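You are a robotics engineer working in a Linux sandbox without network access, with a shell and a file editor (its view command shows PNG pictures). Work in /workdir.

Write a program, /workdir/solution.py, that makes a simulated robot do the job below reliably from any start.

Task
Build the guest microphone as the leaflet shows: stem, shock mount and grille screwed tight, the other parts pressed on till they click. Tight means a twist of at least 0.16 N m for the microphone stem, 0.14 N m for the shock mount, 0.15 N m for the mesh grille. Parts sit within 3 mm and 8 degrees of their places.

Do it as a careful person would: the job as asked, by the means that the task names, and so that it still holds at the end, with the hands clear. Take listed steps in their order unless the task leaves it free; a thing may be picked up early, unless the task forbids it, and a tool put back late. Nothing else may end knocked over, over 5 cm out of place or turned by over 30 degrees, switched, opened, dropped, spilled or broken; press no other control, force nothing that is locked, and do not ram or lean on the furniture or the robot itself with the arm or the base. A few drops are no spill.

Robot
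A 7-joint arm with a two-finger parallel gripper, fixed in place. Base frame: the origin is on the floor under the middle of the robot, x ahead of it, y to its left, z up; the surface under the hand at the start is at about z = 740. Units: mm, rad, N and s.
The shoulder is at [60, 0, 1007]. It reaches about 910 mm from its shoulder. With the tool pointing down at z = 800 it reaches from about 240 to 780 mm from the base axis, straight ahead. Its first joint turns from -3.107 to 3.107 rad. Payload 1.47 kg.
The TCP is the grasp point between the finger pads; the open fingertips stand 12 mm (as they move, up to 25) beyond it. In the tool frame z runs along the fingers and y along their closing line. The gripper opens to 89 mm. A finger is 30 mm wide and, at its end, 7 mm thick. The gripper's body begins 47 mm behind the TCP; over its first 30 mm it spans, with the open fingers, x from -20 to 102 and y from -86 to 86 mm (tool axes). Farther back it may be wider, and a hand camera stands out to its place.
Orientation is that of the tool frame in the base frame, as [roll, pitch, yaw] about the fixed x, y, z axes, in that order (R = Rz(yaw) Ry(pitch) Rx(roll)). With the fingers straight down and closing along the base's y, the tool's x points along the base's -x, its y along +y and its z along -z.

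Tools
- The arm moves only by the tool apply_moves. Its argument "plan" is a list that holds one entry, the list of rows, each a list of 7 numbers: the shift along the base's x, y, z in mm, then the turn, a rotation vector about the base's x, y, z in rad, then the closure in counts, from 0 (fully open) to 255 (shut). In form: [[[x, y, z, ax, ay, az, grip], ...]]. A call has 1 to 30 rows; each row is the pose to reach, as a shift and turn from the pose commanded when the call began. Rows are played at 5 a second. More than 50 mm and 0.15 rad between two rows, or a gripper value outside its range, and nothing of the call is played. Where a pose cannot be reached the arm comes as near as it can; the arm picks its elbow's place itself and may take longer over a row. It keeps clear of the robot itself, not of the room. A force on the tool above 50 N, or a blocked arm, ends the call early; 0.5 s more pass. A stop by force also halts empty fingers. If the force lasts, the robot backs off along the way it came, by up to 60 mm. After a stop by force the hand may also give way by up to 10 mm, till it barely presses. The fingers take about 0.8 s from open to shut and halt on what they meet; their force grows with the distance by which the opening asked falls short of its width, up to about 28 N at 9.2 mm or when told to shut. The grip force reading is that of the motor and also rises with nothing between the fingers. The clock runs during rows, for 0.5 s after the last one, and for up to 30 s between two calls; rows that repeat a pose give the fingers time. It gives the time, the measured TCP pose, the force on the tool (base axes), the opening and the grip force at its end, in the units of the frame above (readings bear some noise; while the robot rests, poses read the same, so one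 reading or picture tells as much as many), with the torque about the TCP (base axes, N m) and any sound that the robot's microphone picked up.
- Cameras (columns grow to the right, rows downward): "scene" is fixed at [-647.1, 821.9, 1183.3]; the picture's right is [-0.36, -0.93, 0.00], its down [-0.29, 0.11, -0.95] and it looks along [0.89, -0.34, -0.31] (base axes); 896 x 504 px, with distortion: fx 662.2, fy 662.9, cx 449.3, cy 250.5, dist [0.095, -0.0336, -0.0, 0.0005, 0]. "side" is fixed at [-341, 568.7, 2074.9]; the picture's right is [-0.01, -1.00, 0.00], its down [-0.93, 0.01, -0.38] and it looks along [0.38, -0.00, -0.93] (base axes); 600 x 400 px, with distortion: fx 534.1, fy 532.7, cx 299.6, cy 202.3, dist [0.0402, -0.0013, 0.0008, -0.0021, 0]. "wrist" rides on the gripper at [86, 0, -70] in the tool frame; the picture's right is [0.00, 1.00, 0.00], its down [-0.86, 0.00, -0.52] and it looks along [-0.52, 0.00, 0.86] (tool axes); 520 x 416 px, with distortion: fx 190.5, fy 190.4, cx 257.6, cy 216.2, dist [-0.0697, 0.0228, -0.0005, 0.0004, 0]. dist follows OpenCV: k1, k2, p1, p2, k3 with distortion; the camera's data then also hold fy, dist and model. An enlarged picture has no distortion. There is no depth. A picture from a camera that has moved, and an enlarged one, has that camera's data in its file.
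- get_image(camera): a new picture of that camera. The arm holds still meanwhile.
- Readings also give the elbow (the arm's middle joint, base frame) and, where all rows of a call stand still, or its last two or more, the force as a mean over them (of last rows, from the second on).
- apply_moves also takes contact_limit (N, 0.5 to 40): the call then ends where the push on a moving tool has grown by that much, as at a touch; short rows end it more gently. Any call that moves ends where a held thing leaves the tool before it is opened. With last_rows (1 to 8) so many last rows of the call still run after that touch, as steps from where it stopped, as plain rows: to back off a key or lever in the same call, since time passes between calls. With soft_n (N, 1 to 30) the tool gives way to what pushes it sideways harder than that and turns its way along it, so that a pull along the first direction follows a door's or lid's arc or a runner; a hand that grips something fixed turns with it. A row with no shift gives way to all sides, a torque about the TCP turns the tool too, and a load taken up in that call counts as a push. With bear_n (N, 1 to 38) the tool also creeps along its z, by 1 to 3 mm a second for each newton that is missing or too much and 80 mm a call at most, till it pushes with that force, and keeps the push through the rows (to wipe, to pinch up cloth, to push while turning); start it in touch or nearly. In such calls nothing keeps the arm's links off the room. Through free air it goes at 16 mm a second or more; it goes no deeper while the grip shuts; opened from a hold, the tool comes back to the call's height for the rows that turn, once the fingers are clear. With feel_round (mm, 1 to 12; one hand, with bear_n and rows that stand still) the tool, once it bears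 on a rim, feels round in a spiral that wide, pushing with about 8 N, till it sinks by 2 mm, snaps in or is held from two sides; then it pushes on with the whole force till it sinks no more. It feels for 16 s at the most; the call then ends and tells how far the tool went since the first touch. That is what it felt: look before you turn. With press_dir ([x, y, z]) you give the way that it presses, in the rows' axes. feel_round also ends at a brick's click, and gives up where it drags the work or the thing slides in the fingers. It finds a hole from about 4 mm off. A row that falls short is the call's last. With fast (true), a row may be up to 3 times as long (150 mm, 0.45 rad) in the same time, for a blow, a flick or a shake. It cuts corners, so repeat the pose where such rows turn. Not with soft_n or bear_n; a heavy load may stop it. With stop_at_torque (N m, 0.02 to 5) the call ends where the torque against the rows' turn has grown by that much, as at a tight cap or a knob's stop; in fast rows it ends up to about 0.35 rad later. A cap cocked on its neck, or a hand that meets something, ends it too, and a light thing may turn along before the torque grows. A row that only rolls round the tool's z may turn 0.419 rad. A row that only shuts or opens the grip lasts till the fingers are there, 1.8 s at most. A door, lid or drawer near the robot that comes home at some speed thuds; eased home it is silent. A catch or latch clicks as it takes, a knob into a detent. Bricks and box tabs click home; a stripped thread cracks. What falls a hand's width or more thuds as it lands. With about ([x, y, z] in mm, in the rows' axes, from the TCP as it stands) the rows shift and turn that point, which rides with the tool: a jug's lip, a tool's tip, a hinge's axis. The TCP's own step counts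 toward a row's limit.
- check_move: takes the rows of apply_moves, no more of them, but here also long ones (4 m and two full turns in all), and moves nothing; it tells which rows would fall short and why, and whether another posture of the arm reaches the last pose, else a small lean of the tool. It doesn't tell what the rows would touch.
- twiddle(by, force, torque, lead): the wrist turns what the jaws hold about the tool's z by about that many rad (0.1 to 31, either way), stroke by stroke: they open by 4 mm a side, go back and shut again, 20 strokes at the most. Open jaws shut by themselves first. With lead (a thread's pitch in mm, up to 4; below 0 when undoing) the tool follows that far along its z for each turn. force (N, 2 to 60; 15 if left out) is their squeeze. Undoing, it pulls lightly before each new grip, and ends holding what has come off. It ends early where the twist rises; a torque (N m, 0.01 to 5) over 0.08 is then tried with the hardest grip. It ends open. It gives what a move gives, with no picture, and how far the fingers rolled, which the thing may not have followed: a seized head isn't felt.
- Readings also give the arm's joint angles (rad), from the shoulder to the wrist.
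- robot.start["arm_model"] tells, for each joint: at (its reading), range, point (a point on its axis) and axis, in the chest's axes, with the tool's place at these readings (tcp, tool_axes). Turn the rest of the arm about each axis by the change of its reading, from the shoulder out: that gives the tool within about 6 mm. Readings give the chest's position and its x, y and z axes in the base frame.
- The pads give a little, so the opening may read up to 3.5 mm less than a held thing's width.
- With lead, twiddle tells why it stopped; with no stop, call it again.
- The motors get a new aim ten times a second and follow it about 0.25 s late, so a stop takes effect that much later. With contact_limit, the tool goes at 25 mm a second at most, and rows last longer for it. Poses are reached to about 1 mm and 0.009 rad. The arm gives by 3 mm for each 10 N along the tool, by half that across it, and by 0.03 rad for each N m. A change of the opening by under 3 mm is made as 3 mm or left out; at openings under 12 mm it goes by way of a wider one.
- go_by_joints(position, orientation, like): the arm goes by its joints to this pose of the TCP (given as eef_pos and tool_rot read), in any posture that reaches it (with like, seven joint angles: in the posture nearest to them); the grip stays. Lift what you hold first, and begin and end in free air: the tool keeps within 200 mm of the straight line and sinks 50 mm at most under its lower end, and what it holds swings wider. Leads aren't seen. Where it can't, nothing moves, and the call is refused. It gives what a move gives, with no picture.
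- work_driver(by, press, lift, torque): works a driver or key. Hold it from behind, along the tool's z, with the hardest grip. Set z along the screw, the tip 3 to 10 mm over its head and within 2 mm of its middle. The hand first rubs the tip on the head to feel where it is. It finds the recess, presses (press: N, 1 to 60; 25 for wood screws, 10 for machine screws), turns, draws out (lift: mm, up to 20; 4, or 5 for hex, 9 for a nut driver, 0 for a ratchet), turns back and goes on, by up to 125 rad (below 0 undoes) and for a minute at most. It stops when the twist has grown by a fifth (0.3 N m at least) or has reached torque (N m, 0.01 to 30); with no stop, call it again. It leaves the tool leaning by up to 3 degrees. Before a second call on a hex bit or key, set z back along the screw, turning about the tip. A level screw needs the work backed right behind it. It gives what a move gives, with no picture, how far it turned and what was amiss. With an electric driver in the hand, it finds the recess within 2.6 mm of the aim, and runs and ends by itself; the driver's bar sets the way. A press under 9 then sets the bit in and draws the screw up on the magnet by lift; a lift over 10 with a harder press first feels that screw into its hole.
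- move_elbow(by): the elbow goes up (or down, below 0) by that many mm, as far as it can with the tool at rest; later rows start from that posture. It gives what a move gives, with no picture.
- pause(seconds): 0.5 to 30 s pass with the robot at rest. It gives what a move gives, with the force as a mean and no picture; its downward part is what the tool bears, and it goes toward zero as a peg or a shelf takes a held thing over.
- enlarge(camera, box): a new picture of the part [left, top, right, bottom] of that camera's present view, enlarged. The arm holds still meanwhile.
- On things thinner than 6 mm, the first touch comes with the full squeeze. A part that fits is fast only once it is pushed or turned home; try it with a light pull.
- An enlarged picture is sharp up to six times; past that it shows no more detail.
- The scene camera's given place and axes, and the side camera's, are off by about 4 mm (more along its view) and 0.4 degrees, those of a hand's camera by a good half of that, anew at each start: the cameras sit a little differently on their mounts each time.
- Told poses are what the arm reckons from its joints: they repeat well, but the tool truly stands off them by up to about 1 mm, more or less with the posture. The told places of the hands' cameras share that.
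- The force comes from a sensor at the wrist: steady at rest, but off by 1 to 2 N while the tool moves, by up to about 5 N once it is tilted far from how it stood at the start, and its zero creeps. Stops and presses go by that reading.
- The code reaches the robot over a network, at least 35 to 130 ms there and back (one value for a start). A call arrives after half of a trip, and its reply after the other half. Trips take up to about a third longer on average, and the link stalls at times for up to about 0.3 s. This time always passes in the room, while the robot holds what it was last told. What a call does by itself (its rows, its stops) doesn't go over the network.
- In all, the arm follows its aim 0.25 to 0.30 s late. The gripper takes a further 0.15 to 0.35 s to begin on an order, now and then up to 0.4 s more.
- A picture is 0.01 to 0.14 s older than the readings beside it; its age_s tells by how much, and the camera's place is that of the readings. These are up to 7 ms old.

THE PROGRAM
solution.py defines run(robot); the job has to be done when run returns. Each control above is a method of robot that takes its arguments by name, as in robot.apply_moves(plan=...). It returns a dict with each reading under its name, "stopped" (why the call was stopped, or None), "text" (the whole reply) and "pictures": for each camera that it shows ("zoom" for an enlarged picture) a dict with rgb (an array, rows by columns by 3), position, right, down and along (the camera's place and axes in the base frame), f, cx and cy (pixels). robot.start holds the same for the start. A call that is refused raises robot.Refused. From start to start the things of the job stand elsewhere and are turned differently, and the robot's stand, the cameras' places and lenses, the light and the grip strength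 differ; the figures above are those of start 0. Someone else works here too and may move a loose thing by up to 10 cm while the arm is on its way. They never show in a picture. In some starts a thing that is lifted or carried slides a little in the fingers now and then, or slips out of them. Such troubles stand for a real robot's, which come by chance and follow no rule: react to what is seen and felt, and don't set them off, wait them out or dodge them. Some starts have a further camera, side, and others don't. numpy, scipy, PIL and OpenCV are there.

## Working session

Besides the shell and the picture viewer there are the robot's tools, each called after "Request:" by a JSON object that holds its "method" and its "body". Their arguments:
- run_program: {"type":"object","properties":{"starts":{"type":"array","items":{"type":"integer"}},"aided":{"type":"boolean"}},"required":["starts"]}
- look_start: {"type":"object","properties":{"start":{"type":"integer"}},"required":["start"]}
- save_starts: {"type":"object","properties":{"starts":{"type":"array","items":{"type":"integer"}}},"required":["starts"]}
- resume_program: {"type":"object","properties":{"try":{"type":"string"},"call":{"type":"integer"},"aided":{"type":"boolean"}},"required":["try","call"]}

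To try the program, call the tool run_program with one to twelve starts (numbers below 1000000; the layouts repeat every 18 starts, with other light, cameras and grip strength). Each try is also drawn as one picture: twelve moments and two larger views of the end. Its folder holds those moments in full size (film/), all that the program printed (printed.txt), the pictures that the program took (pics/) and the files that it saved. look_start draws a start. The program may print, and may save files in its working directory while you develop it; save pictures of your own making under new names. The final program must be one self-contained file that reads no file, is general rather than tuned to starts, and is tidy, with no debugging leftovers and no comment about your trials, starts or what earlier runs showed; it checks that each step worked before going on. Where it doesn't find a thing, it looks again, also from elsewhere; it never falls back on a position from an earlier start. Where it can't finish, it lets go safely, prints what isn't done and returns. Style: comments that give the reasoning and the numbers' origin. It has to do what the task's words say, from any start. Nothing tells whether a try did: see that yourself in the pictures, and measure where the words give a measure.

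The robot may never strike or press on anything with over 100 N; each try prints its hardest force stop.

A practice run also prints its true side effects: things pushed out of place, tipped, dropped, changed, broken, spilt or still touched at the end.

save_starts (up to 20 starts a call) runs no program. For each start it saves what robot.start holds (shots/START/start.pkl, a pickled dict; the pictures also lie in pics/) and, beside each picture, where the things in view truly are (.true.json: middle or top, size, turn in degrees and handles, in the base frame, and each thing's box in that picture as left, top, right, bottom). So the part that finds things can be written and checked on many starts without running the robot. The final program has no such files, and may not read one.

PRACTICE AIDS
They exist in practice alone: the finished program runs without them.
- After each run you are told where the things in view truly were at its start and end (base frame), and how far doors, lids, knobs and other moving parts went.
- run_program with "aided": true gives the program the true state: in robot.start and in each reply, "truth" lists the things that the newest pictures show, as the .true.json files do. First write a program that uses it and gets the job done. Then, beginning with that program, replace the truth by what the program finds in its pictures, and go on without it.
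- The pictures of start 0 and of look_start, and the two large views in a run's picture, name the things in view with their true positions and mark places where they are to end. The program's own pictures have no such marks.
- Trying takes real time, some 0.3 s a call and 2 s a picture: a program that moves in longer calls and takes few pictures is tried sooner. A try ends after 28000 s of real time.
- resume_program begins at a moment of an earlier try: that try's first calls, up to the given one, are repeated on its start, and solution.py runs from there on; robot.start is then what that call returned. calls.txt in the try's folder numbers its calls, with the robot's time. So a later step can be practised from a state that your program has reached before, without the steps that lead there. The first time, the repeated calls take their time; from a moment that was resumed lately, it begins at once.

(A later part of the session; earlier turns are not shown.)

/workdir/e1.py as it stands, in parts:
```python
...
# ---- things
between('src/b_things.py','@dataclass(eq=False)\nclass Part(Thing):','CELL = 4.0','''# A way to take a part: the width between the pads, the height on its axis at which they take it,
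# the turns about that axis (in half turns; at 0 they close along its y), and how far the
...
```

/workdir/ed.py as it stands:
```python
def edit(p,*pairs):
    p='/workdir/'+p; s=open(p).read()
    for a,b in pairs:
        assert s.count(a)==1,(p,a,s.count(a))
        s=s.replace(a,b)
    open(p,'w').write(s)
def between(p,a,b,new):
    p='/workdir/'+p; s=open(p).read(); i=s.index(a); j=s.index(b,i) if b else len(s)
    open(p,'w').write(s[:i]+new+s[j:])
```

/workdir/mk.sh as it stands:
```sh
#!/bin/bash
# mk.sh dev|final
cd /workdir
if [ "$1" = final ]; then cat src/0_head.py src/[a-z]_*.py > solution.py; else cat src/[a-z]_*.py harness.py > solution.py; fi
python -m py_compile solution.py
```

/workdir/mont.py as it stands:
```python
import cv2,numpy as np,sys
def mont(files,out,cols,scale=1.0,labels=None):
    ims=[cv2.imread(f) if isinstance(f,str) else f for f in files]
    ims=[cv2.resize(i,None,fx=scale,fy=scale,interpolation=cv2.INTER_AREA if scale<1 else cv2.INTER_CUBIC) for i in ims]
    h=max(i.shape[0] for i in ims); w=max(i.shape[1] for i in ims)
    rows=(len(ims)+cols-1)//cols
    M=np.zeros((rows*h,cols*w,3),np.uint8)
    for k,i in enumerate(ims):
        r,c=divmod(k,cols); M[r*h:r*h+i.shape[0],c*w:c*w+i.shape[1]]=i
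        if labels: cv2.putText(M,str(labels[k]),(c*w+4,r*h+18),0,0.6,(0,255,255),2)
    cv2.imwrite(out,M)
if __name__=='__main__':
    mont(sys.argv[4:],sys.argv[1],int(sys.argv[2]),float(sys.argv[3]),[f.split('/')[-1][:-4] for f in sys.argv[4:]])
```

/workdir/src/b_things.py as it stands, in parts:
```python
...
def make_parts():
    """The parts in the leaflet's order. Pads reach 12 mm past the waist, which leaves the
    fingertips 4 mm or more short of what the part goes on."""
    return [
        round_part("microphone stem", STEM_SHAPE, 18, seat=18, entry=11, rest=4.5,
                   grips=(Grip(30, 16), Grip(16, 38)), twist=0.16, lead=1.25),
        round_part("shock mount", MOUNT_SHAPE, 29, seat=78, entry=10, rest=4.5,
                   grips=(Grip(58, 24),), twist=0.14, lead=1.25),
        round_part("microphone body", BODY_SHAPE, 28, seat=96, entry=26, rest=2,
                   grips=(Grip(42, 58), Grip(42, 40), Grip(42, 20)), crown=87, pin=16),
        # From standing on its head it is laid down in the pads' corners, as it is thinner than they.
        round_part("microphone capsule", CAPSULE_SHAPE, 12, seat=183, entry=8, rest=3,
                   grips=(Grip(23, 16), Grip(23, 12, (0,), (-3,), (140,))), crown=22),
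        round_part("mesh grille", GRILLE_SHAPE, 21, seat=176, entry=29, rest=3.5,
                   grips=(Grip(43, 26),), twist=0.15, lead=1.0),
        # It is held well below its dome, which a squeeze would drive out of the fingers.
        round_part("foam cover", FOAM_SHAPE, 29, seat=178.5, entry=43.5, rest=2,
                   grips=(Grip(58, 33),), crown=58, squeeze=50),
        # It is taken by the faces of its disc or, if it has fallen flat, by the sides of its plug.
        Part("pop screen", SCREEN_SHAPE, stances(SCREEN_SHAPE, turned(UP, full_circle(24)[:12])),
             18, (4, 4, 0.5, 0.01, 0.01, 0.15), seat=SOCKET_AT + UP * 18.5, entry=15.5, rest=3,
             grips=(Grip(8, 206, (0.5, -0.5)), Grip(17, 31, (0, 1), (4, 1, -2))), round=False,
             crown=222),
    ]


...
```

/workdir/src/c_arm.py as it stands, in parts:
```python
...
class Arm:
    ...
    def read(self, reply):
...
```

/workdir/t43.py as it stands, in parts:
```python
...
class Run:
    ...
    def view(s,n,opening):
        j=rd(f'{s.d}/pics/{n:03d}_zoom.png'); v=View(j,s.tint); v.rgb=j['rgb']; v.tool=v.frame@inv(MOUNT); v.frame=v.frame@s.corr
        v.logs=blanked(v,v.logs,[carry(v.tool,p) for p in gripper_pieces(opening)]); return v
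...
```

```bash
cd /workdir && cat > /tmp/e.py <<'EOF'
from ed import *
edit('src/b_things.py',('''        # From standing on its head it is laid down in the pads' corners, as it is thinner than they.
''','''        # If it stands on its head, only the pads' corners can lay it down clear of the board.
'''))
EOF
PYTHONPATH=. python /tmp/e.py; ./mk.sh final; awk 'length>100{print FILENAME": "FNR}' src/*.py; cp -r src src_bak14; cp solution.py final_bak14.py; md5sum solution.py; diff final_bak13.py solution.py
```

```text
84dea46767fa74b2463161b86da14429  solution.py
328a329,331
> # Degrees between the fingers and a part's axis, the handiest first. Over 0 the camera is towards
> # the part's top; at 65 a lying part is taken with little lean, and stood up with the hand clear.
> SLANTS = (0, -10, -20, -30, 15, 30, 40, 65, 78, 90, -90, 102, -102, 115, 140, 155)
330,332c333,336
< # the turns about that axis (in half turns; at 0 they close along its y), and how far the
< # fingertips may reach past that point.
< Grip = namedtuple("Grip", "width waist spins reaches", defaults=((0,), (12, 8.5, 5, 2.5)))
---
> # the turns about that axis (in half turns; at 0 they close along its y), how far the fingertips
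> # may reach past that point, and the slants.
> Grip = namedtuple("Grip", "width waist spins reaches slants",
>                   defaults=((0,), (12, 8.5, 5, 2.5), SLANTS))
366a371
>         # If it stands on its head, only the pads' corners can lay it down clear of the board.
368c373
<                    grips=(Grip(23, 16),), crown=22),
---
>                    grips=(Grip(23, 16), Grip(23, 12, (0,), (-3,), (140,))), crown=22),
1080c1085
<         return MAP[peaks][np.argsort(-blobs[peaks])[:5]]
---
>         return MAP[peaks][np.argsort(-blobs[peaks])[:8]]
1259a1265,1266
>         # The table ends 62 mm before the board, and the dark floor there could pass for a part.
>         near &= room.on_board(MAP)[..., 1] > -BOARD_SIZE[1] / 2 - 54
1489,1491d1495
< # Angles between the fingers and a part's axis, the handiest first. Over 0 the camera is towards
< # the part's top; at 65 a lying part is taken with little lean, and stood up with the hand clear.
< SLANTS = np.radians([0, -10, -20, -30, 15, 30, 40, 65, 78, 90, -90, 102, -102, 115, 140, 155])
1496,1497c1500,1501
<     for width, waist, spins, reaches in part.grips:
<         for slant, reach, higher, spin in product(SLANTS, reaches, (0, 4), spins):
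---
>     for width, waist, spins, reaches, slants in part.grips:
>         for slant, reach, higher, spin in product(np.radians(slants), reaches, (0, 4), spins):
1803c1807,1808
<         if arm.held and tilt_of(arm.hold) > np.pi - 0.1:
---
>         aside = length((place_of(arm.tool) - place_of(self.room.home(part)))[:2])
>         if arm.held and tilt_of(arm.hold) > np.pi - 0.1 and aside < 4:  # the hand is on its axis
```

Request:
{"method": "run_program", "body": {"starts": [320,321,322,323,324,325,326]}}

```text
start 320: the program ran to its end; ended at 710 s after 446 calls; force stops 0; side effects: none; picture: runs/080_start320/film.png
truly, at the start (base frame, mm): microphone stem middle [319.0, 285.0, 759.0], turned -150.0 degrees; shock mount middle [303.0, 425.0, 768.0], turned -60.0 degrees; microphone body middle [244.0, 167.0, 767.0], turned 175.0 degrees; microphone capsule middle [297.0, 190.0, 757.0], turned 68.0 degrees; mesh grille middle [470.0, -30.0, 769.0], turned -16.0 degrees; foam cover middle [332.0, -50.0, 775.0], turned 32.0 degrees; pop screen middle [425.0, 470.0, 857.0], turned -90.0 degrees; purple t-shirt middle [613.0, -211.0, 784.0], its own corners (two of the hem, then the upper outer ends) [[605.0, -118.0, 743.0], [631.0, -222.0, 742.0], [484.0, -131.0, 752.0], [672.0, -143.0, 741.0]], the middle of its top edge [581.0, -322.0, 745.0], 12% lying open
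truly, at the end (base frame, mm): microphone stem middle [416.0, 201.0, 799.0], turned -59.0 degrees; shock mount middle [416.0, 201.0, 846.0], turned -77.0 degrees; microphone body middle [416.0, 201.0, 890.0], turned 168.0 degrees; microphone capsule middle [416.0, 201.0, 940.0], turned 62.0 degrees; mesh grille middle [416.0, 201.0, 945.0], turned 27.0 degrees; foam cover middle [416.0, 201.0, 954.0], turned 67.0 degrees; pop screen middle [419.0, 277.0, 876.0], turned -93.0 degrees; microphone foot middle [417.0, 229.0, 763.0], turned -92.0 degrees; green work board middle [375.0, 231.0, 751.0], turned -90.0 degrees; guest microphone leaflet middle [723.0, 176.0, 873.0], turned -98.0 degrees
foam cover: it is not to be seen on its place
The microphone is built.

start 321: the program ran to its end; ended at 817 s after 515 calls; force stops 0; side effects: none; picture: runs/080_start321/film.png
truly, at the start (base frame, mm): microphone stem middle [218.0, 381.0, 759.0], turned -97.0 degrees; shock mount middle [61.0, 447.0, 768.0], turned -86.0 degrees; microphone body middle [374.0, 328.0, 767.0], turned 42.0 degrees; microphone capsule middle [424.0, 426.0, 757.0], turned 152.0 degrees; mesh grille middle [320.0, 171.0, 769.0], turned 143.0 degrees; foam cover middle [469.0, 380.0, 775.0], turned -129.0 degrees; pop screen middle [110.0, 633.0, 857.0], turned -45.0 degrees; green work board middle [244.0, 428.0, 751.0], turned -45.0 degrees; microphone foot middle [272.0, 456.0, 763.0], turned -45.0 degrees
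truly, at the end (base frame, mm): microphone stem middle [292.0, 436.0, 799.0], turned -103.0 degrees; shock mount middle [292.0, 436.0, 846.0], turned -119.0 degrees; microphone body middle [292.0, 436.0, 890.0], turned -20.0 degrees; microphone capsule middle [292.0, 436.0, 940.0], turned 151.0 degrees; mesh grille middle [292.0, 436.0, 945.0], turned 176.0 degrees; foam cover middle [292.0, 436.0, 954.0], turned -108.0 degrees; pop screen middle [238.0, 490.0, 876.0], turned -46.0 degrees; microphone foot middle [272.0, 456.0, 763.0], turned -46.0 degrees; green work board middle [244.0, 428.0, 751.0], turned -45.0 degrees; guest microphone leaflet middle [535.0, 573.0, 873.0], turned -52.0 degrees
microphone stem: it slipped out of the fingers
microphone stem: it did not go on
foam cover: the pads no longer feel it
The microphone is built.

start 322: the program ran to its end; ended at 664 s after 424 calls; force stops 0; side effects: none; picture: runs/080_start322/film.png
truly, at the start (base frame, mm): microphone stem middle [155.0, 540.0, 759.0], turned -116.0 degrees; shock mount middle [124.0, 456.0, 768.0], turned -22.0 degrees; microphone body middle [458.0, 405.0, 767.0], turned -115.0 degrees; microphone capsule middle [209.0, 440.0, 757.0], turned -24.0 degrees; mesh grille middle [450.0, 321.0, 769.0], turned -118.0 degrees; foam cover middle [537.0, 270.0, 772.0], turned 37.0 degrees; pop screen middle [145.0, 668.0, 857.0], turned -45.0 degrees; green work board middle [279.0, 463.0, 751.0], turned -45.0 degrees
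truly, at the end (base frame, mm): microphone stem middle [329.0, 472.0, 799.0], turned 171.0 degrees; shock mount middle [329.0, 472.0, 846.0], turned -45.0 degrees; microphone body middle [329.0, 472.0, 890.0], turned -29.0 degrees; microphone capsule middle [329.0, 472.0, 940.0], turned -42.0 degrees; mesh grille middle [329.0, 472.0, 945.0], turned -94.0 degrees; foam cover middle [329.0, 472.0, 954.0], turned 61.0 degrees; pop screen middle [277.0, 527.0, 876.0], turned -47.0 degrees; microphone foot middle [310.0, 492.0, 763.0], turned -47.0 degrees; green work board middle [280.0, 464.0, 751.0], turned -45.0 degrees; guest microphone leaflet middle [556.0, 622.0, 873.0], turned -36.0 degrees
The microphone is built.

start 323: the program ran to its end; ended at 722 s after 464 calls; force stops 0; side effects: none; picture: runs/080_start323/film.png
truly, at the start (base frame, mm): microphone stem middle [70.0, 604.0, 759.0], turned -150.0 degrees; shock mount middle [221.0, 721.0, 766.0], turned -68.0 degrees; microphone body middle [176.0, 434.0, 767.0], turned 119.0 degrees; microphone capsule middle [404.0, 509.0, 757.0], turned 112.0 degrees; mesh grille middle [433.0, 392.0, 769.0], turned -39.0 degrees; foam cover middle [414.0, 203.0, 769.0], turned -58.0 degrees; pop screen middle [110.0, 704.0, 857.0], turned -45.0 degrees; microphone foot middle [272.0, 527.0, 763.0], turned -45.0 degrees; green work board middle [244.0, 499.0, 751.0], turned -45.0 degrees
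truly, at the end (base frame, mm): microphone stem middle [291.0, 506.0, 799.0], turned -10.0 degrees; shock mount middle [291.0, 506.0, 846.0], turned -166.0 degrees; microphone body middle [291.0, 506.0, 890.0], turned -38.0 degrees; microphone capsule middle [291.0, 506.0, 940.0], turned 137.0 degrees; mesh grille middle [291.0, 506.0, 945.0], turned -3.0 degrees; foam cover middle [291.0, 506.0, 954.0], turned -35.0 degrees; pop screen middle [238.0, 561.0, 876.0], turned -45.0 degrees; microphone foot middle [271.0, 526.0, 763.0], turned -46.0 degrees; green work board middle [244.0, 499.0, 751.0], turned -45.0 degrees; guest microphone leaflet middle [534.0, 706.0, 873.0], turned -30.0 degrees
foam cover: it is not to be seen on its place
The microphone is built.

start 324: the program ran to its end; ended at 691 s after 460 calls; force stops 0; side effects: none; picture: runs/080_start324/film.png
truly, at the start (base frame, mm): microphone stem middle [41.0, 680.0, 759.0], turned -1.0 degrees; shock mount middle [-55.0, 522.0, 765.0], turned -155.0 degrees; microphone body middle [64.0, 468.0, 767.0], turned 21.0 degrees; microphone capsule middle [233.0, 404.0, 757.0], turned -137.0 degrees; mesh grille middle [377.0, 409.0, 769.0], turned -71.0 degrees; foam cover middle [268.0, 308.0, 775.0], turned 138.0 degrees; pop screen middle [4.0, 739.0, 857.0], turned -45.0 degrees; microphone foot middle [166.0, 562.0, 763.0], turned -45.0 degrees; green work board middle [138.0, 534.0, 751.0], turned -45.0 degrees
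truly, at the end (base frame, mm): microphone stem middle [187.0, 542.0, 799.0], turned 9.0 degrees; shock mount middle [187.0, 542.0, 846.0], turned 165.0 degrees; microphone body middle [187.0, 542.0, 890.0], turned -5.0 degrees; microphone capsule middle [187.0, 542.0, 940.0], turned -129.0 degrees; mesh grille middle [187.0, 542.0, 945.0], turned -47.0 degrees; foam cover middle [187.0, 542.0, 954.0], turned 130.0 degrees; pop screen middle [134.0, 597.0, 876.0], turned -46.0 degrees; microphone foot middle [167.0, 562.0, 763.0], turned -46.0 degrees; green work board middle [138.0, 534.0, 751.0], turned -45.0 degrees; guest microphone leaflet middle [358.0, 812.0, 873.0], turned -50.0 degrees
foam cover: it is not to be seen on its place
The microphone is built.

start 325: the program ran to its end; ended at 736 s after 469 calls; force stops 0; side effects: none; picture: runs/080_start325/film.png
truly, at the start (base frame, mm): microphone stem middle [95.0, 605.0, 759.0], turned -97.0 degrees; shock mount middle [216.0, 805.0, 762.0], turned -169.0 degrees; microphone body middle [225.0, 340.0, 767.0], turned -137.0 degrees; microphone capsule middle [293.0, 631.0, 757.0], turned -70.0 degrees; mesh grille middle [487.0, 320.0, 768.0], turned -61.0 degrees; foam cover middle [469.0, 476.0, 773.0], turned 163.0 degrees; pop screen middle [110.0, 704.0, 857.0], turned -45.0 degrees; green work board middle [244.0, 499.0, 751.0], turned -45.0 degrees; microphone foot middle [272.0, 527.0, 763.0], turned -45.0 degrees
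truly, at the end (base frame, mm): microphone stem middle [291.0, 507.0, 799.0], turned -13.0 degrees; shock mount middle [291.0, 507.0, 846.0], turned -168.0 degrees; microphone body middle [291.0, 507.0, 890.0], turned -143.0 degrees; microphone capsule middle [291.0, 507.0, 940.0], turned -106.0 degrees; mesh grille middle [291.0, 507.0, 945.0], turned -19.0 degrees; foam cover middle [291.0, 507.0, 954.0], turned 161.0 degrees; pop screen middle [238.0, 561.0, 876.0], turned -45.0 degrees; microphone foot middle [271.0, 527.0, 763.0], turned -45.0 degrees; green work board middle [244.0, 499.0, 751.0], turned -45.0 degrees; guest microphone leaflet middle [535.0, 676.0, 873.0], turned -55.0 degrees
shock mount: it is no longer where it was
The microphone is built.

start 326: the program ran to its end; ended at 1028 s after 629 calls; force stops 0; side effects: none; picture: runs/080_start326/film.png
truly, at the start (base frame, mm): microphone stem middle [90.0, 581.0, 759.0], turned -156.0 degrees; shock mount middle [138.0, 675.0, 768.0], turned -45.0 degrees; microphone body middle [166.0, 445.0, 767.0], turned 3.0 degrees; microphone capsule middle [281.0, 634.0, 757.0], turned 155.0 degrees; mesh grille middle [473.0, 350.0, 763.0], turned 81.0 degrees; foam cover middle [310.0, 257.0, 775.0], turned -60.0 degrees; pop screen middle [74.0, 739.0, 857.0], turned -45.0 degrees; purple t-shirt middle [689.0, 390.0, 784.0], its own corners (two of the hem, then the upper outer ends) [[617.0, 450.0, 743.0], [709.0, 395.0, 742.0], [541.0, 355.0, 752.0], [682.0, 480.0, 741.0]], the middle of its top edge [744.0, 289.0, 745.0], 12% lying open; microphone foot middle [237.0, 562.0, 763.0], turned -45.0 degrees; green work board middle [209.0, 534.0, 751.0], turned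 -45.0 degrees
truly, at the end (base frame, mm): microphone stem middle [258.0, 543.0, 799.0], turned -1.0 degrees; shock mount middle [258.0, 543.0, 846.0], turned -44.0 degrees; microphone body middle [258.0, 543.0, 890.0], turned -4.0 degrees; microphone capsule middle [258.0, 543.0, 940.0], turned 154.0 degrees; mesh grille middle [258.0, 543.0, 945.0], turned 106.0 degrees; foam cover middle [258.0, 543.0, 954.0], turned -45.0 degrees; pop screen middle [204.0, 597.0, 876.0], turned -46.0 degrees; microphone foot middle [238.0, 563.0, 763.0], turned -46.0 degrees; green work board middle [209.0, 534.0, 751.0], turned -45.0 degrees; guest microphone leaflet middle [458.0, 763.0, 873.0], turned -38.0 degrees
microphone body: it has shifted in the fingers
microphone body: it slipped out of the fingers
microphone body: it is nowhere in sight
microphone body: the pads no longer feel it
foam cover: the pads no longer feel it
The microphone is built.
```

View /workdir/runs/080_start326/film.png

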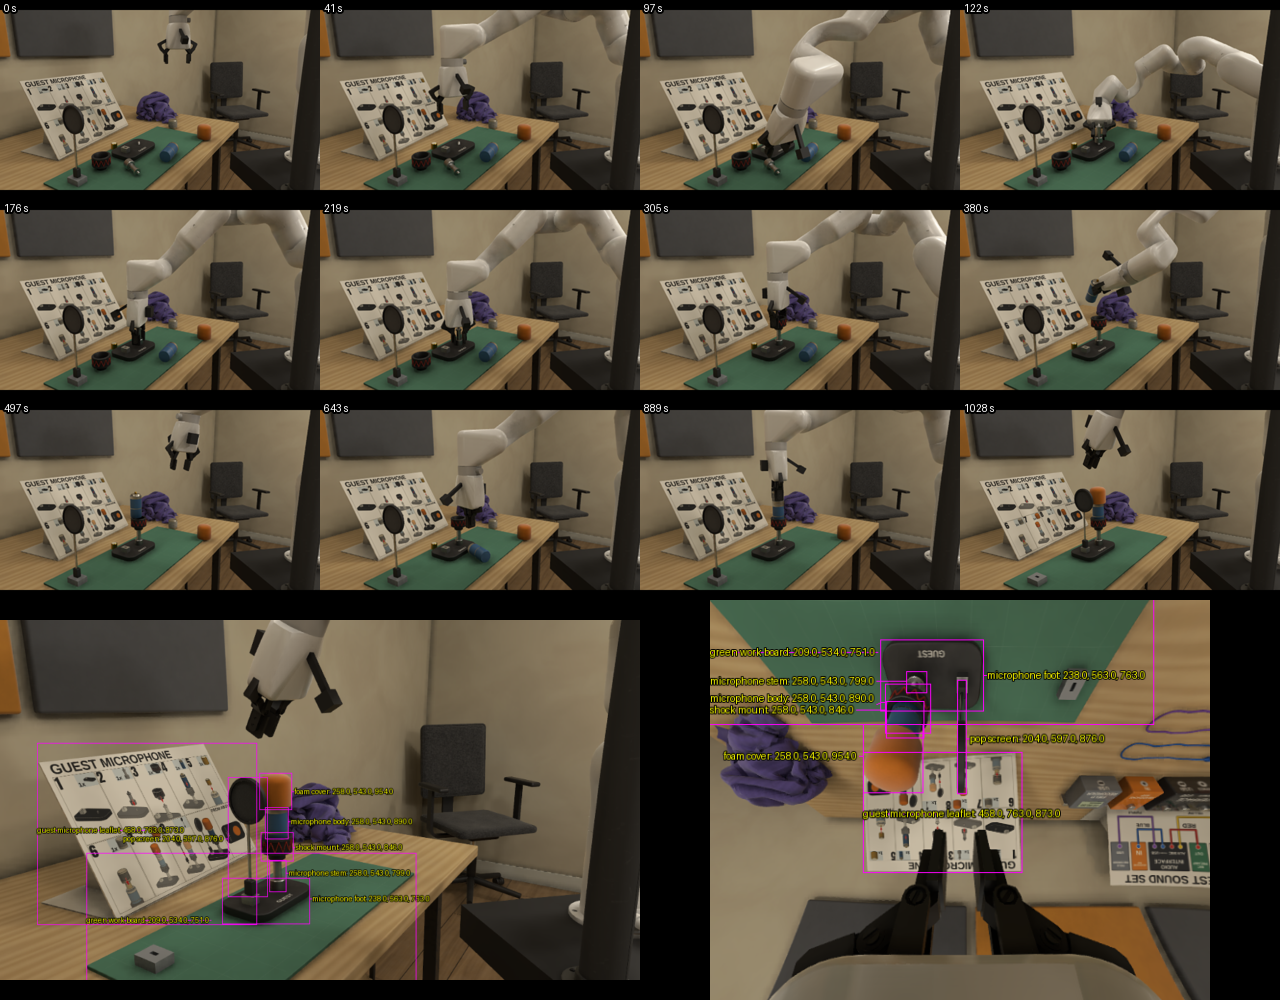

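Request:
{"method": "run_program", "body": {"starts": [327,328,329,330,331,332,333]}}

```text
start 327: the program ran to its end; ended at 663 s after 416 calls; force stops 0; side effects: none; picture: runs/081_start327/film.png
truly, at the start (base frame, mm): microphone stem middle [396.0, 270.0, 759.0], turned 80.0 degrees; shock mount middle [576.0, 239.0, 762.0], turned 143.0 degrees; microphone body middle [305.0, -65.0, 767.0], turned 132.0 degrees; microphone capsule middle [406.0, 21.0, 757.0], turned -45.0 degrees; mesh grille middle [539.0, -133.0, 769.0], turned -156.0 degrees; foam cover middle [374.0, -149.0, 775.0], turned 165.0 degrees; pop screen middle [475.0, 370.0, 857.0], turned -90.0 degrees; green work board middle [425.0, 130.0, 751.0], turned -90.0 degrees; microphone foot middle [465.0, 130.0, 763.0], turned -90.0 degrees
truly, at the end (base frame, mm): microphone stem middle [462.0, 101.0, 799.0], turned -50.0 degrees; shock mount middle [462.0, 101.0, 846.0], turned 129.0 degrees; microphone body middle [462.0, 101.0, 890.0], turned -113.0 degrees; microphone capsule middle [462.0, 101.0, 940.0], turned -36.0 degrees; mesh grille middle [462.0, 101.0, 945.0], turned -116.0 degrees; foam cover middle [462.0, 101.0, 954.0], turned -172.0 degrees; pop screen middle [464.0, 177.0, 876.0], turned -92.0 degrees; microphone foot middle [463.0, 129.0, 763.0], turned -92.0 degrees; green work board middle [425.0, 130.0, 751.0], turned -90.0 degrees; guest microphone leaflet middle [748.0, 149.0, 873.0], turned -85.0 degrees
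The microphone is built.

start 328: the program ran to its end; ended at 422 s after 276 calls; force stops 0; side effects: none; picture: runs/081_start328/film.png
truly, at the start (base frame, mm): microphone stem middle [394.0, 494.0, 759.0], turned 27.0 degrees; shock mount middle [320.0, 505.0, 768.0], turned -105.0 degrees; microphone body middle [526.0, 117.0, 767.0], turned 13.0 degrees; microphone capsule middle [564.0, 336.0, 754.0], turned 123.0 degrees; mesh grille middle [331.0, 70.0, 769.0], turned 84.0 degrees; foam cover middle [291.0, -9.0, 773.0], turned -53.0 degrees; pop screen middle [475.0, 520.0, 857.0], turned -90.0 degrees
truly, at the end (base frame, mm): microphone stem middle [346.0, 400.0, 759.0], turned 127.0 degrees; shock mount middle [320.0, 505.0, 768.0], turned -105.0 degrees; microphone body middle [528.0, 119.0, 767.0], turned 51.0 degrees; microphone capsule middle [564.0, 336.0, 754.0], turned 123.0 degrees; mesh grille middle [331.0, 70.0, 769.0], turned 84.0 degrees; foam cover middle [291.0, -9.0, 773.0], turned -53.0 degrees; pop screen middle [474.0, 520.0, 857.0], turned -99.0 degrees; green work board middle [425.0, 280.0, 751.0], turned -90.0 degrees; microphone foot middle [465.0, 280.0, 763.0], turned -90.0 degrees; guest microphone leaflet middle [760.0, 305.0, 873.0], turned -77.0 degrees
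microphone stem: it is no longer where it was
microphone stem: it is no longer where it was
microphone stem: it is no longer where it was
microphone stem: it is no longer where it was
microphone stem: it is no longer where it was
microphone stem: it is no longer where it was
microphone stem: it is no longer where it was
microphone stem: it is no longer where it was
microphone stem: it is no longer where it was
microphone stem: it is no longer where it was
microphone stem: it is no longer where it was
Stopped: the microphone stem could not be put on.
Not done: microphone stem, shock mount, microphone body, microphone capsule, mesh grille, foam cover, pop screen.

start 329: the program ran to its end; ended at 698 s after 438 calls; force stops 0; side effects: none; picture: runs/081_start329/film.png
truly, at the start (base frame, mm): microphone stem middle [186.0, 542.0, 759.0], turned 117.0 degrees; shock mount middle [262.0, 687.0, 762.0], turned -179.0 degrees; microphone body middle [414.0, 340.0, 767.0], turned 112.0 degrees; microphone capsule middle [308.0, 359.0, 757.0], turned 145.0 degrees; mesh grille middle [528.0, 429.0, 763.0], turned -42.0 degrees; foam cover middle [346.0, 192.0, 773.0], turned 68.0 degrees; pop screen middle [145.0, 668.0, 857.0], turned -45.0 degrees; green work board middle [279.0, 463.0, 751.0], turned -45.0 degrees; microphone foot middle [308.0, 491.0, 763.0], turned -45.0 degrees
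truly, at the end (base frame, mm): microphone stem middle [327.0, 470.0, 799.0], turned -8.0 degrees; shock mount middle [327.0, 470.0, 846.0], turned 172.0 degrees; microphone body middle [327.0, 470.0, 890.0], turned -19.0 degrees; microphone capsule middle [327.0, 470.0, 940.0], turned 157.0 degrees; mesh grille middle [327.0, 470.0, 945.0], turned -12.0 degrees; foam cover middle [327.0, 470.0, 954.0], turned 93.0 degrees; pop screen middle [274.0, 525.0, 876.0], turned -46.0 degrees; microphone foot middle [307.0, 490.0, 763.0], turned -46.0 degrees; green work board middle [279.0, 463.0, 751.0], turned -45.0 degrees; guest microphone leaflet middle [507.0, 683.0, 873.0], turned -49.0 degrees
The microphone is built.

start 330: the program ran to its end; ended at 710 s after 450 calls; force stops 0; side effects: none; picture: runs/081_start330/film.png
truly, at the start (base frame, mm): microphone stem middle [29.0, 629.0, 759.0], turned 0.0 degrees; shock mount middle [-70.0, 603.0, 768.0], turned 49.0 degrees; microphone body middle [79.0, 493.0, 767.0], turned 46.0 degrees; microphone capsule middle [173.0, 413.0, 757.0], turned 169.0 degrees; mesh grille middle [432.0, 387.0, 769.0], turned -43.0 degrees; foam cover middle [329.0, 250.0, 775.0], turned 24.0 degrees; pop screen middle [39.0, 704.0, 857.0], turned -45.0 degrees; green work board middle [173.0, 499.0, 751.0], turned -45.0 degrees; microphone foot middle [202.0, 527.0, 763.0], turned -45.0 degrees
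truly, at the end (base frame, mm): microphone stem middle [222.0, 505.0, 799.0], turned -2.0 degrees; shock mount middle [222.0, 505.0, 846.0], turned 17.0 degrees; microphone body middle [222.0, 505.0, 890.0], turned -13.0 degrees; microphone capsule middle [222.0, 505.0, 940.0], turned 163.0 degrees; mesh grille middle [222.0, 505.0, 945.0], turned -21.0 degrees; foam cover middle [222.0, 505.0, 954.0], turned 31.0 degrees; pop screen middle [168.0, 559.0, 876.0], turned -45.0 degrees; microphone foot middle [202.0, 525.0, 763.0], turned -46.0 degrees; green work board middle [173.0, 499.0, 751.0], turned -45.0 degrees; guest microphone leaflet middle [416.0, 730.0, 873.0], turned -55.0 degrees
foam cover: it is not to be seen on its place
The microphone is built.

start 331: the program ran to its end; ended at 786 s after 499 calls; force stops 0; side effects: none; picture: runs/081_start331/film.png
truly, at the start (base frame, mm): microphone stem middle [54.0, 640.0, 759.0], turned -18.0 degrees; shock mount middle [138.0, 675.0, 768.0], turned -45.0 degrees; microphone body middle [126.0, 432.0, 767.0], turned -24.0 degrees; microphone capsule middle [322.0, 463.0, 757.0], turned 2.0 degrees; mesh grille middle [446.0, 374.0, 769.0], turned 105.0 degrees; foam cover middle [303.0, 350.0, 775.0], turned -60.0 degrees; pop screen middle [74.0, 739.0, 857.0], turned -45.0 degrees; green work board middle [209.0, 534.0, 751.0], turned -45.0 degrees
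truly, at the end (base frame, mm): microphone stem middle [257.0, 541.0, 799.0], turned 175.0 degrees; shock mount middle [257.0, 541.0, 846.0], turned -43.0 degrees; microphone body middle [257.0, 541.0, 890.0], turned -70.0 degrees; microphone capsule middle [257.0, 541.0, 940.0], turned 6.0 degrees; mesh grille middle [257.0, 541.0, 945.0], turned 127.0 degrees; foam cover middle [257.0, 541.0, 954.0], turned -54.0 degrees; pop screen middle [204.0, 596.0, 876.0], turned -46.0 degrees; microphone foot middle [237.0, 561.0, 763.0], turned -46.0 degrees; green work board middle [209.0, 534.0, 751.0], turned -45.0 degrees; guest microphone leaflet middle [416.0, 772.0, 873.0], turned -51.0 degrees
microphone body: it did not go on
foam cover: it did not come up with the fingers
The microphone is built.

start 332: the program ran to its end; ended at 731 s after 456 calls; force stops 0; side effects: none; picture: runs/081_start332/film.png
truly, at the start (base frame, mm): microphone stem middle [115.0, 496.0, 759.0], turned -102.0 degrees; shock mount middle [185.0, 664.0, 768.0], turned 77.0 degrees; microphone body middle [231.0, 288.0, 767.0], turned 93.0 degrees; microphone capsule middle [194.0, 329.0, 757.0], turned -86.0 degrees; mesh grille middle [425.0, 409.0, 769.0], turned -110.0 degrees; foam cover middle [334.0, 217.0, 775.0], turned 41.0 degrees; pop screen middle [74.0, 668.0, 857.0], turned -45.0 degrees; green work board middle [209.0, 463.0, 751.0], turned -45.0 degrees; microphone foot middle [237.0, 491.0, 763.0], turned -45.0 degrees
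truly, at the end (base frame, mm): microphone stem middle [257.0, 470.0, 799.0], turned 18.0 degrees; shock mount middle [257.0, 470.0, 846.0], turned 83.0 degrees; microphone body middle [257.0, 470.0, 890.0], turned -55.0 degrees; microphone capsule middle [257.0, 470.0, 940.0], turned -84.0 degrees; mesh grille middle [257.0, 470.0, 945.0], turned -85.0 degrees; foam cover middle [257.0, 470.0, 954.0], turned 59.0 degrees; pop screen middle [204.0, 524.0, 876.0], turned -45.0 degrees; microphone foot middle [237.0, 490.0, 763.0], turned -46.0 degrees; green work board middle [209.0, 463.0, 751.0], turned -45.0 degrees; guest microphone leaflet middle [467.0, 710.0, 873.0], turned -32.0 degrees
foam cover: it is not to be seen on its place
The microphone is built.

start 333: the program ran to its end; ended at 751 s after 463 calls; force stops 0; side effects: none; picture: runs/081_start333/film.png
truly, at the start (base frame, mm): microphone stem middle [163.0, 629.0, 759.0], turned 32.0 degrees; shock mount middle [229.0, 709.0, 766.0], turned 174.0 degrees; microphone body middle [324.0, 396.0, 767.0], turned 15.0 degrees; microphone capsule middle [232.0, 294.0, 751.0], turned -44.0 degrees; mesh grille middle [494.0, 392.0, 769.0], turned 177.0 degrees; foam cover middle [350.0, 223.0, 775.0], turned 102.0 degrees; pop screen middle [110.0, 704.0, 857.0], turned -45.0 degrees; green work board middle [244.0, 499.0, 751.0], turned -45.0 degrees
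truly, at the end (base frame, mm): microphone stem middle [291.0, 506.0, 799.0], turned 161.0 degrees; shock mount middle [291.0, 506.0, 846.0], turned 101.0 degrees; microphone body middle [291.0, 506.0, 890.0], turned -152.0 degrees; microphone capsule middle [291.0, 506.0, 940.0], turned 163.0 degrees; mesh grille middle [291.0, 506.0, 945.0], turned -141.0 degrees; foam cover middle [291.0, 506.0, 954.0], turned 116.0 degrees; pop screen middle [238.0, 560.0, 876.0], turned -45.0 degrees; microphone foot middle [272.0, 526.0, 763.0], turned -46.0 degrees; green work board middle [244.0, 498.0, 751.0], turned -45.0 degrees; guest microphone leaflet middle [517.0, 729.0, 873.0], turned -62.0 degrees
microphone stem: it slipped out of the fingers
The microphone is built.
```

View /workdir/runs/081_start328/film.png

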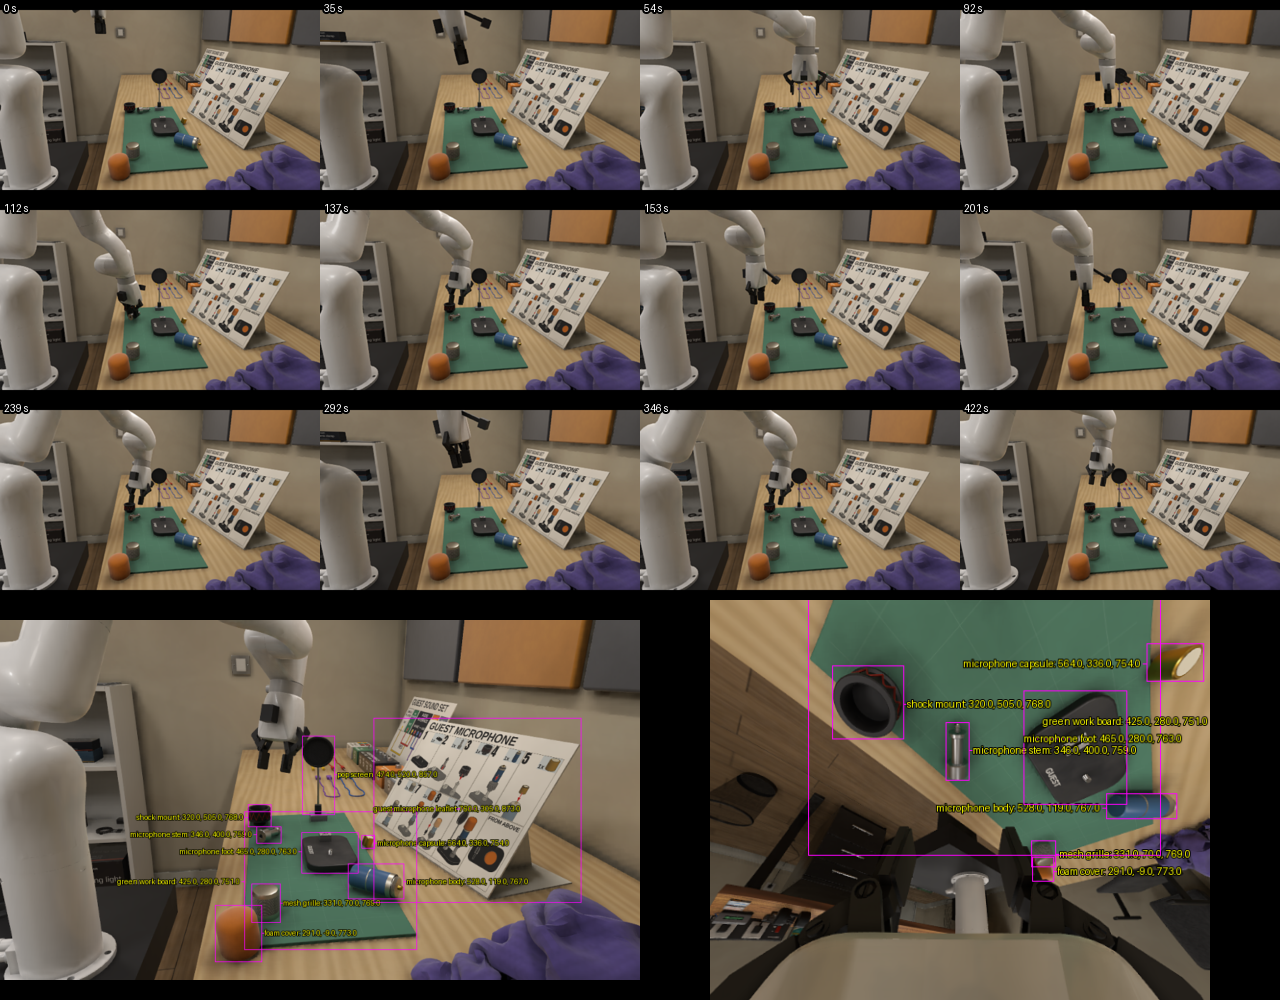

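```bash
cd /workdir && awk '{printf "%s:%s:%s  ", $1,$2,substr($4,1,5)}' runs/081_start328/calls.txt | cut -c1-2600; echo; ls runs/081_start328/pics | grep png | tr '\n' ' ' | sed 's/_zoom.png//g'
```

```text
1:0.2:check  2:5.2:apply  3:7.4:apply  4:7.5:enlar  5:7.5:enlar  6:7.6:check  7:9.4:apply  8:9.5:enlar  9:9.5:enlar  10:9.6:check  11:11.6:apply  12:11.7:enlar  13:11.7:enlar  14:11.8:check  15:13.8:apply  16:13.8:enlar  17:13.9:enlar  18:35.0:check  19:36.0:move_  20:39.4:apply  21:39.4:enlar  22:39.6:check  23:43.2:apply  24:43.2:enlar  25:43.4:check  26:48.2:apply  27:50.4:apply  28:50.4:enlar  29:50.5:check  30:54.2:apply  31:54.2:enlar  32:74.7:check  33:76.9:apply  34:76.9:enlar  35:77.2:check  36:78.3:move_  37:82.7:apply  38:82.7:enlar  39:83.0:check  40:86.4:apply  41:86.4:enlar  42:92.5:apply  43:92.6:check  44:94.6:apply  45:94.6:enlar  46:95.8:apply  47:98.6:apply  48:99.8:apply  49:101.0:apply  50:103.0:apply  51:105.0:apply  52:105.2:check  53:107.8:apply  54:107.9:enlar  55:109.3:apply  56:112.3:apply  57:114.5:apply  58:115.7:apply  59:117.1:apply  60:117.3:check  61:118.9:apply  62:118.9:enlar  63:119.1:check  64:121.1:apply  65:121.2:enlar  66:121.3:check  67:126.2:apply  68:127.5:apply  69:127.6:enlar  70:130.4:apply  71:130.7:check  72:136.5:apply  73:136.6:enlar  74:137.8:apply  75:140.2:apply  76:140.4:check  77:143.6:apply  78:143.7:enlar  79:143.9:check  80:145.9:apply  81:145.9:enlar  82:146.1:check  83:149.9:apply  84:150.0:enlar  85:152.7:apply  86:152.8:check  87:156.2:apply  88:156.2:enlar  89:157.4:apply  90:159.8:apply  91:160.0:check  92:162.6:apply  93:162.6:enlar  94:162.7:enlar  95:162.8:check  96:164.6:apply  97:164.7:enlar  98:164.7:enlar  99:164.8:check  100:166.8:apply  101:166.9:enlar  102:166.9:enlar  103:167.1:check  104:169.1:apply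  105:169.1:enlar  106:169.2:enlar  107:189.3:check  108:190.6:move_  109:193.4:apply  110:193.4:enlar  111:193.6:check  112:195.6:apply  113:195.6:enlar  114:195.8:check  115:198.6:apply  116:198.7:enlar  117:201.5:apply  118:201.6:check  119:204.2:apply  120:204.2:enlar  121:205.4:apply  122:207.8:apply  123:208.0:check  124:211.2:apply  125:211.3:enlar  126:211.5:check  127:213.5:apply  128:213.5:enlar  129:213.7:check  130:216.6:apply  131:216.6:enlar  132:219.1:apply  133:219.2:check  134:221.8:apply  135:221.8:enlar  136:223.0:apply  137:225.4:apply  138:225.6:check  139:228.8:apply  140:228.9:enlar  141:229.1:check  142:231.1:apply  143:231.1:enlar  144:231.3:check  145:234.1:apply  146:234.2:enlar  147:236.6:apply  148:236.7:check  149:239.3:apply  150:239.4:enlar  151:240.6:apply  152:243.0:apply  153:243.2:check  154:246.4:apply  155:246.5:enlar  156:246.7:check  157:248.7:apply  158:248.7:enlar  159:248.9:check  160:251.7:apply  161:251.8:enlar  162:254.3:apply  163:254.4:ch

000_scene.png 000_side.png 000_wrist.png 005 006 009 010 014 015 018 019 024 028 033 037 041 046 049 054 065 075 078 083 088 093 097 100 105 111 112 115 116 119 120 123 124 129 132 135 140 145 149 152 156 162 165 168 173 178 181 184 189 194 195 198 199 203 204 207 208 213 216 219 224 229 232 235 240 245 248 251 256 261 264 267 271 277 278 281 282 285 286 289 290 294 297 300 304 
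```

```bash
cd /workdir && P=runs/081_start328/pics; python mont.py v/m.jpg 4 0.62 $P/{041,046,049,054,065,075,078,083,088,093,097,100,105,129,132,135,140}_zoom.png && echo ok
```

```text
ok
```

View /workdir/v/m.jpg

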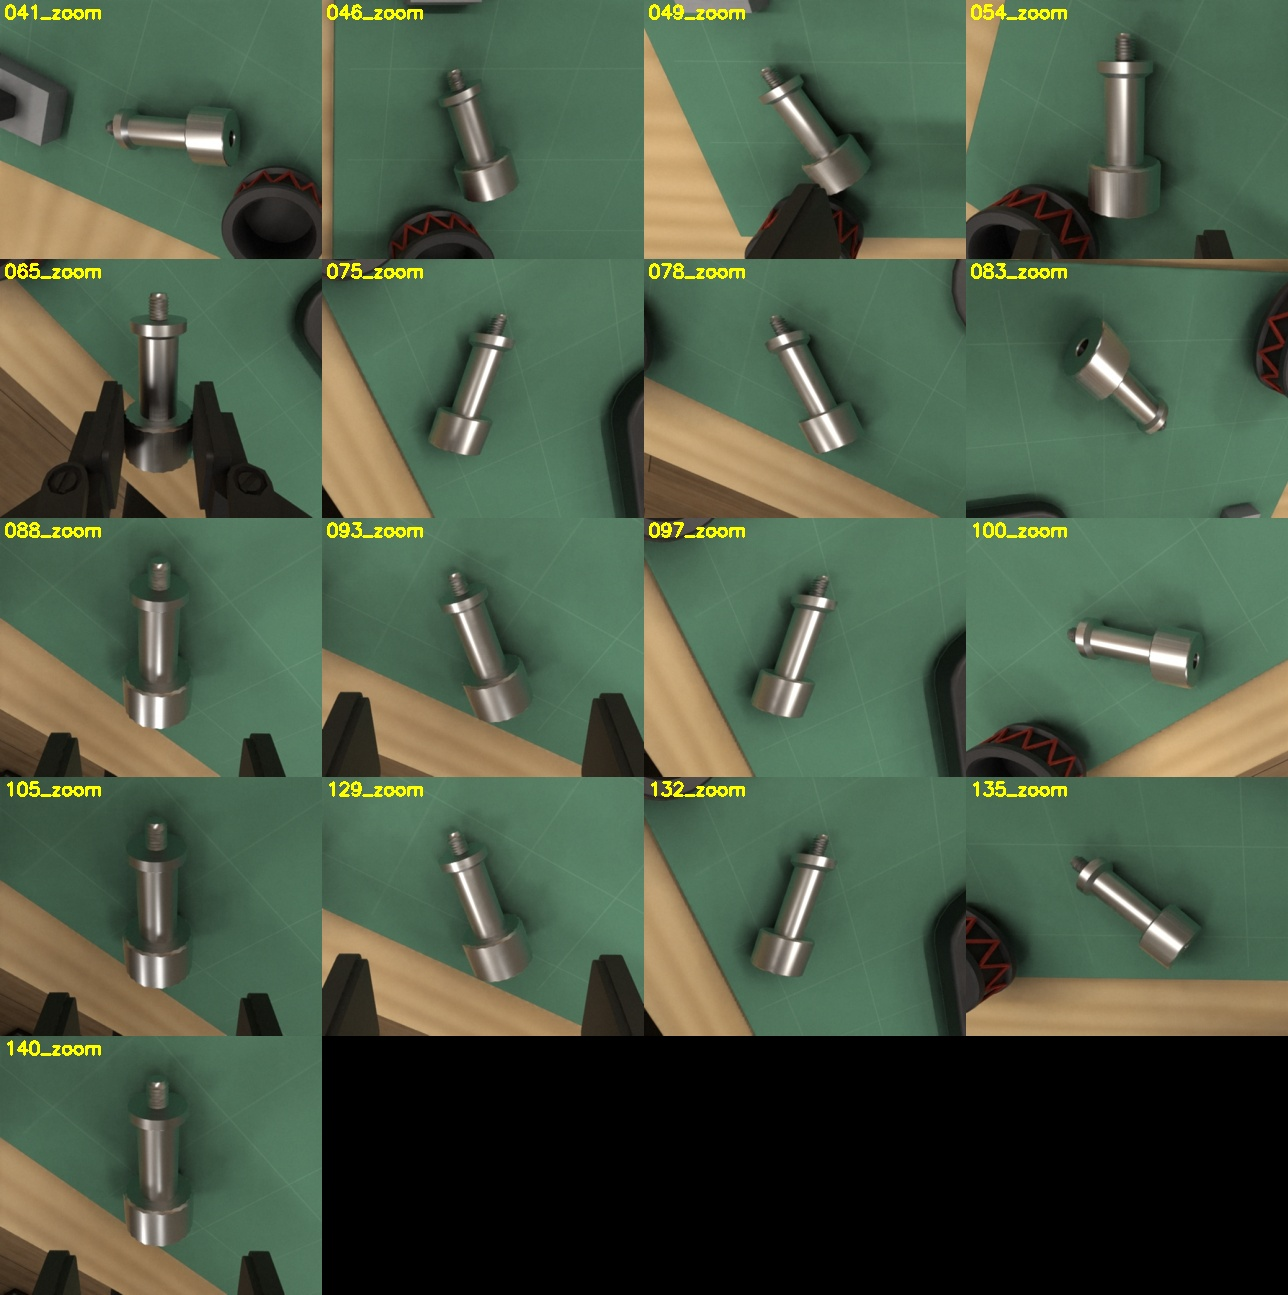

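```bash
cd /workdir && cat > t61.py <<'EOF'
import glob,re,numpy as np
from collections import defaultdict
S=defaultdict(list); nud=[]
for f in sorted(glob.glob('runs/0[5-7]*/log.txt')):
    L=open(f).read().split('\n'); ctx=None; y0=None; c0=None
    for i,l in enumerate(L):
        if re.match(r'(pick|insert|screw|press|park) ',l): ctx=l.split()[0]
        m=re.match(r'  check (True|False) ([\d.]+) pic \d+ (.*?) c=.*err=\[(.*?)\]',l)
        if m and ctx in('pick','screw','press'):
            e=np.linalg.norm([float(x) for x in m[4].split()])
            if e<4: S[ctx,m[3]].append((float(m[2]),f[5:-8]))
        m=re.match(r'  = pop screen c=\[(.*?)\].*err=\[(.*?)\].*yaw=.*/(-?[\d.]+)',l)
        if m and y0 is None: y0=float(m[3]); c0=np.array([float(x) for x in m[1].split()])-[float(x) for x in m[2].split()]
        m=re.match(r'  inspect True .* pop screen c=\[(.*?)\].*err=\[(.*?)\].*yaw=.*/(-?[\d.]+)',l)
        if m and y0 is not None:
            c=np.array([float(x) for x in m[1].split()])-[float(x) for x in m[2].split()]
            nud.append((abs(float(m[3])-y0),round(float(np.linalg.norm(c-c0)),1),f[5:-8],int(f[5:-8].split('start')[1])%18)); break
for k,v in sorted(S.items()):
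    a=np.array([x[0] for x in v]); print(k,len(a),np.percentile(a,[0,2,10,50]).round(2),sorted(v)[:3])
print(len(nud),[n for n in nud if n[0]>0.5 or n[1]>1.6])
EOF
python t61.py | cut -c1-1500
```

```text
('pick', 'foam cover') 107 [0.31 0.44 0.47 0.56] [(0.31, '065_start130'), (0.4, '071_start157'), (0.44, '061_start100')]
('pick', 'mesh grille') 101 [0.41 0.46 0.5  0.57] [(0.41, '071_start154'), (0.45, '076_start157'), (0.46, '069_start149')]
('pick', 'microphone body') 102 [0.56 0.58 0.6  0.64] [(0.56, '065_start127'), (0.57, '071_start156'), (0.58, '061_start103')]
('pick', 'microphone capsule') 100 [0.56 0.58 0.68 0.77] [(0.56, '069_start152'), (0.57, '055_start85'), (0.58, '064_start121')]
('pick', 'microphone stem') 119 [0.36 0.39 0.44 0.5 ] [(0.36, '061_start100'), (0.38, '066_start136'), (0.38, '067_start136')]
('pick', 'shock mount') 101 [0.6  0.67 0.69 0.75] [(0.6, '067_start143'), (0.64, '066_start136'), (0.67, '055_start85')]
('press', 'foam cover') 196 [0.21 0.57 0.69 0.8 ] [(0.21, '071_start157'), (0.49, '065_start131'), (0.54, '071_start157')]
('press', 'microphone body') 100 [0.59 0.59 0.61 0.67] [(0.59, '063_start112'), (0.59, '066_start136'), (0.59, '067_start136')]
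('press', 'microphone capsule') 136 [0.68 0.71 0.78 0.81] [(0.68, '061_start103'), (0.7, '055_start83'), (0.7, '055_start85')]
('screw', 'mesh grille') 104 [0.44 0.47 0.5  0.56] [(0.44, '076_start157'), (0.47, '069_start148'), (0.47, '076_start165')]
('screw', 'microphone stem') 194 [0.55 0.57 0.6  0.65] [(0.55, '066_start136'), (0.56, '067_start136'), (0.56, '069_start148')]
('screw', 'shock mount') 115 [0.65 0.66 0.69 0.8 ] [(0.65, '060_start97'), (0.65, '069_start151'), (0.66, '065_start126')]
97 []
```

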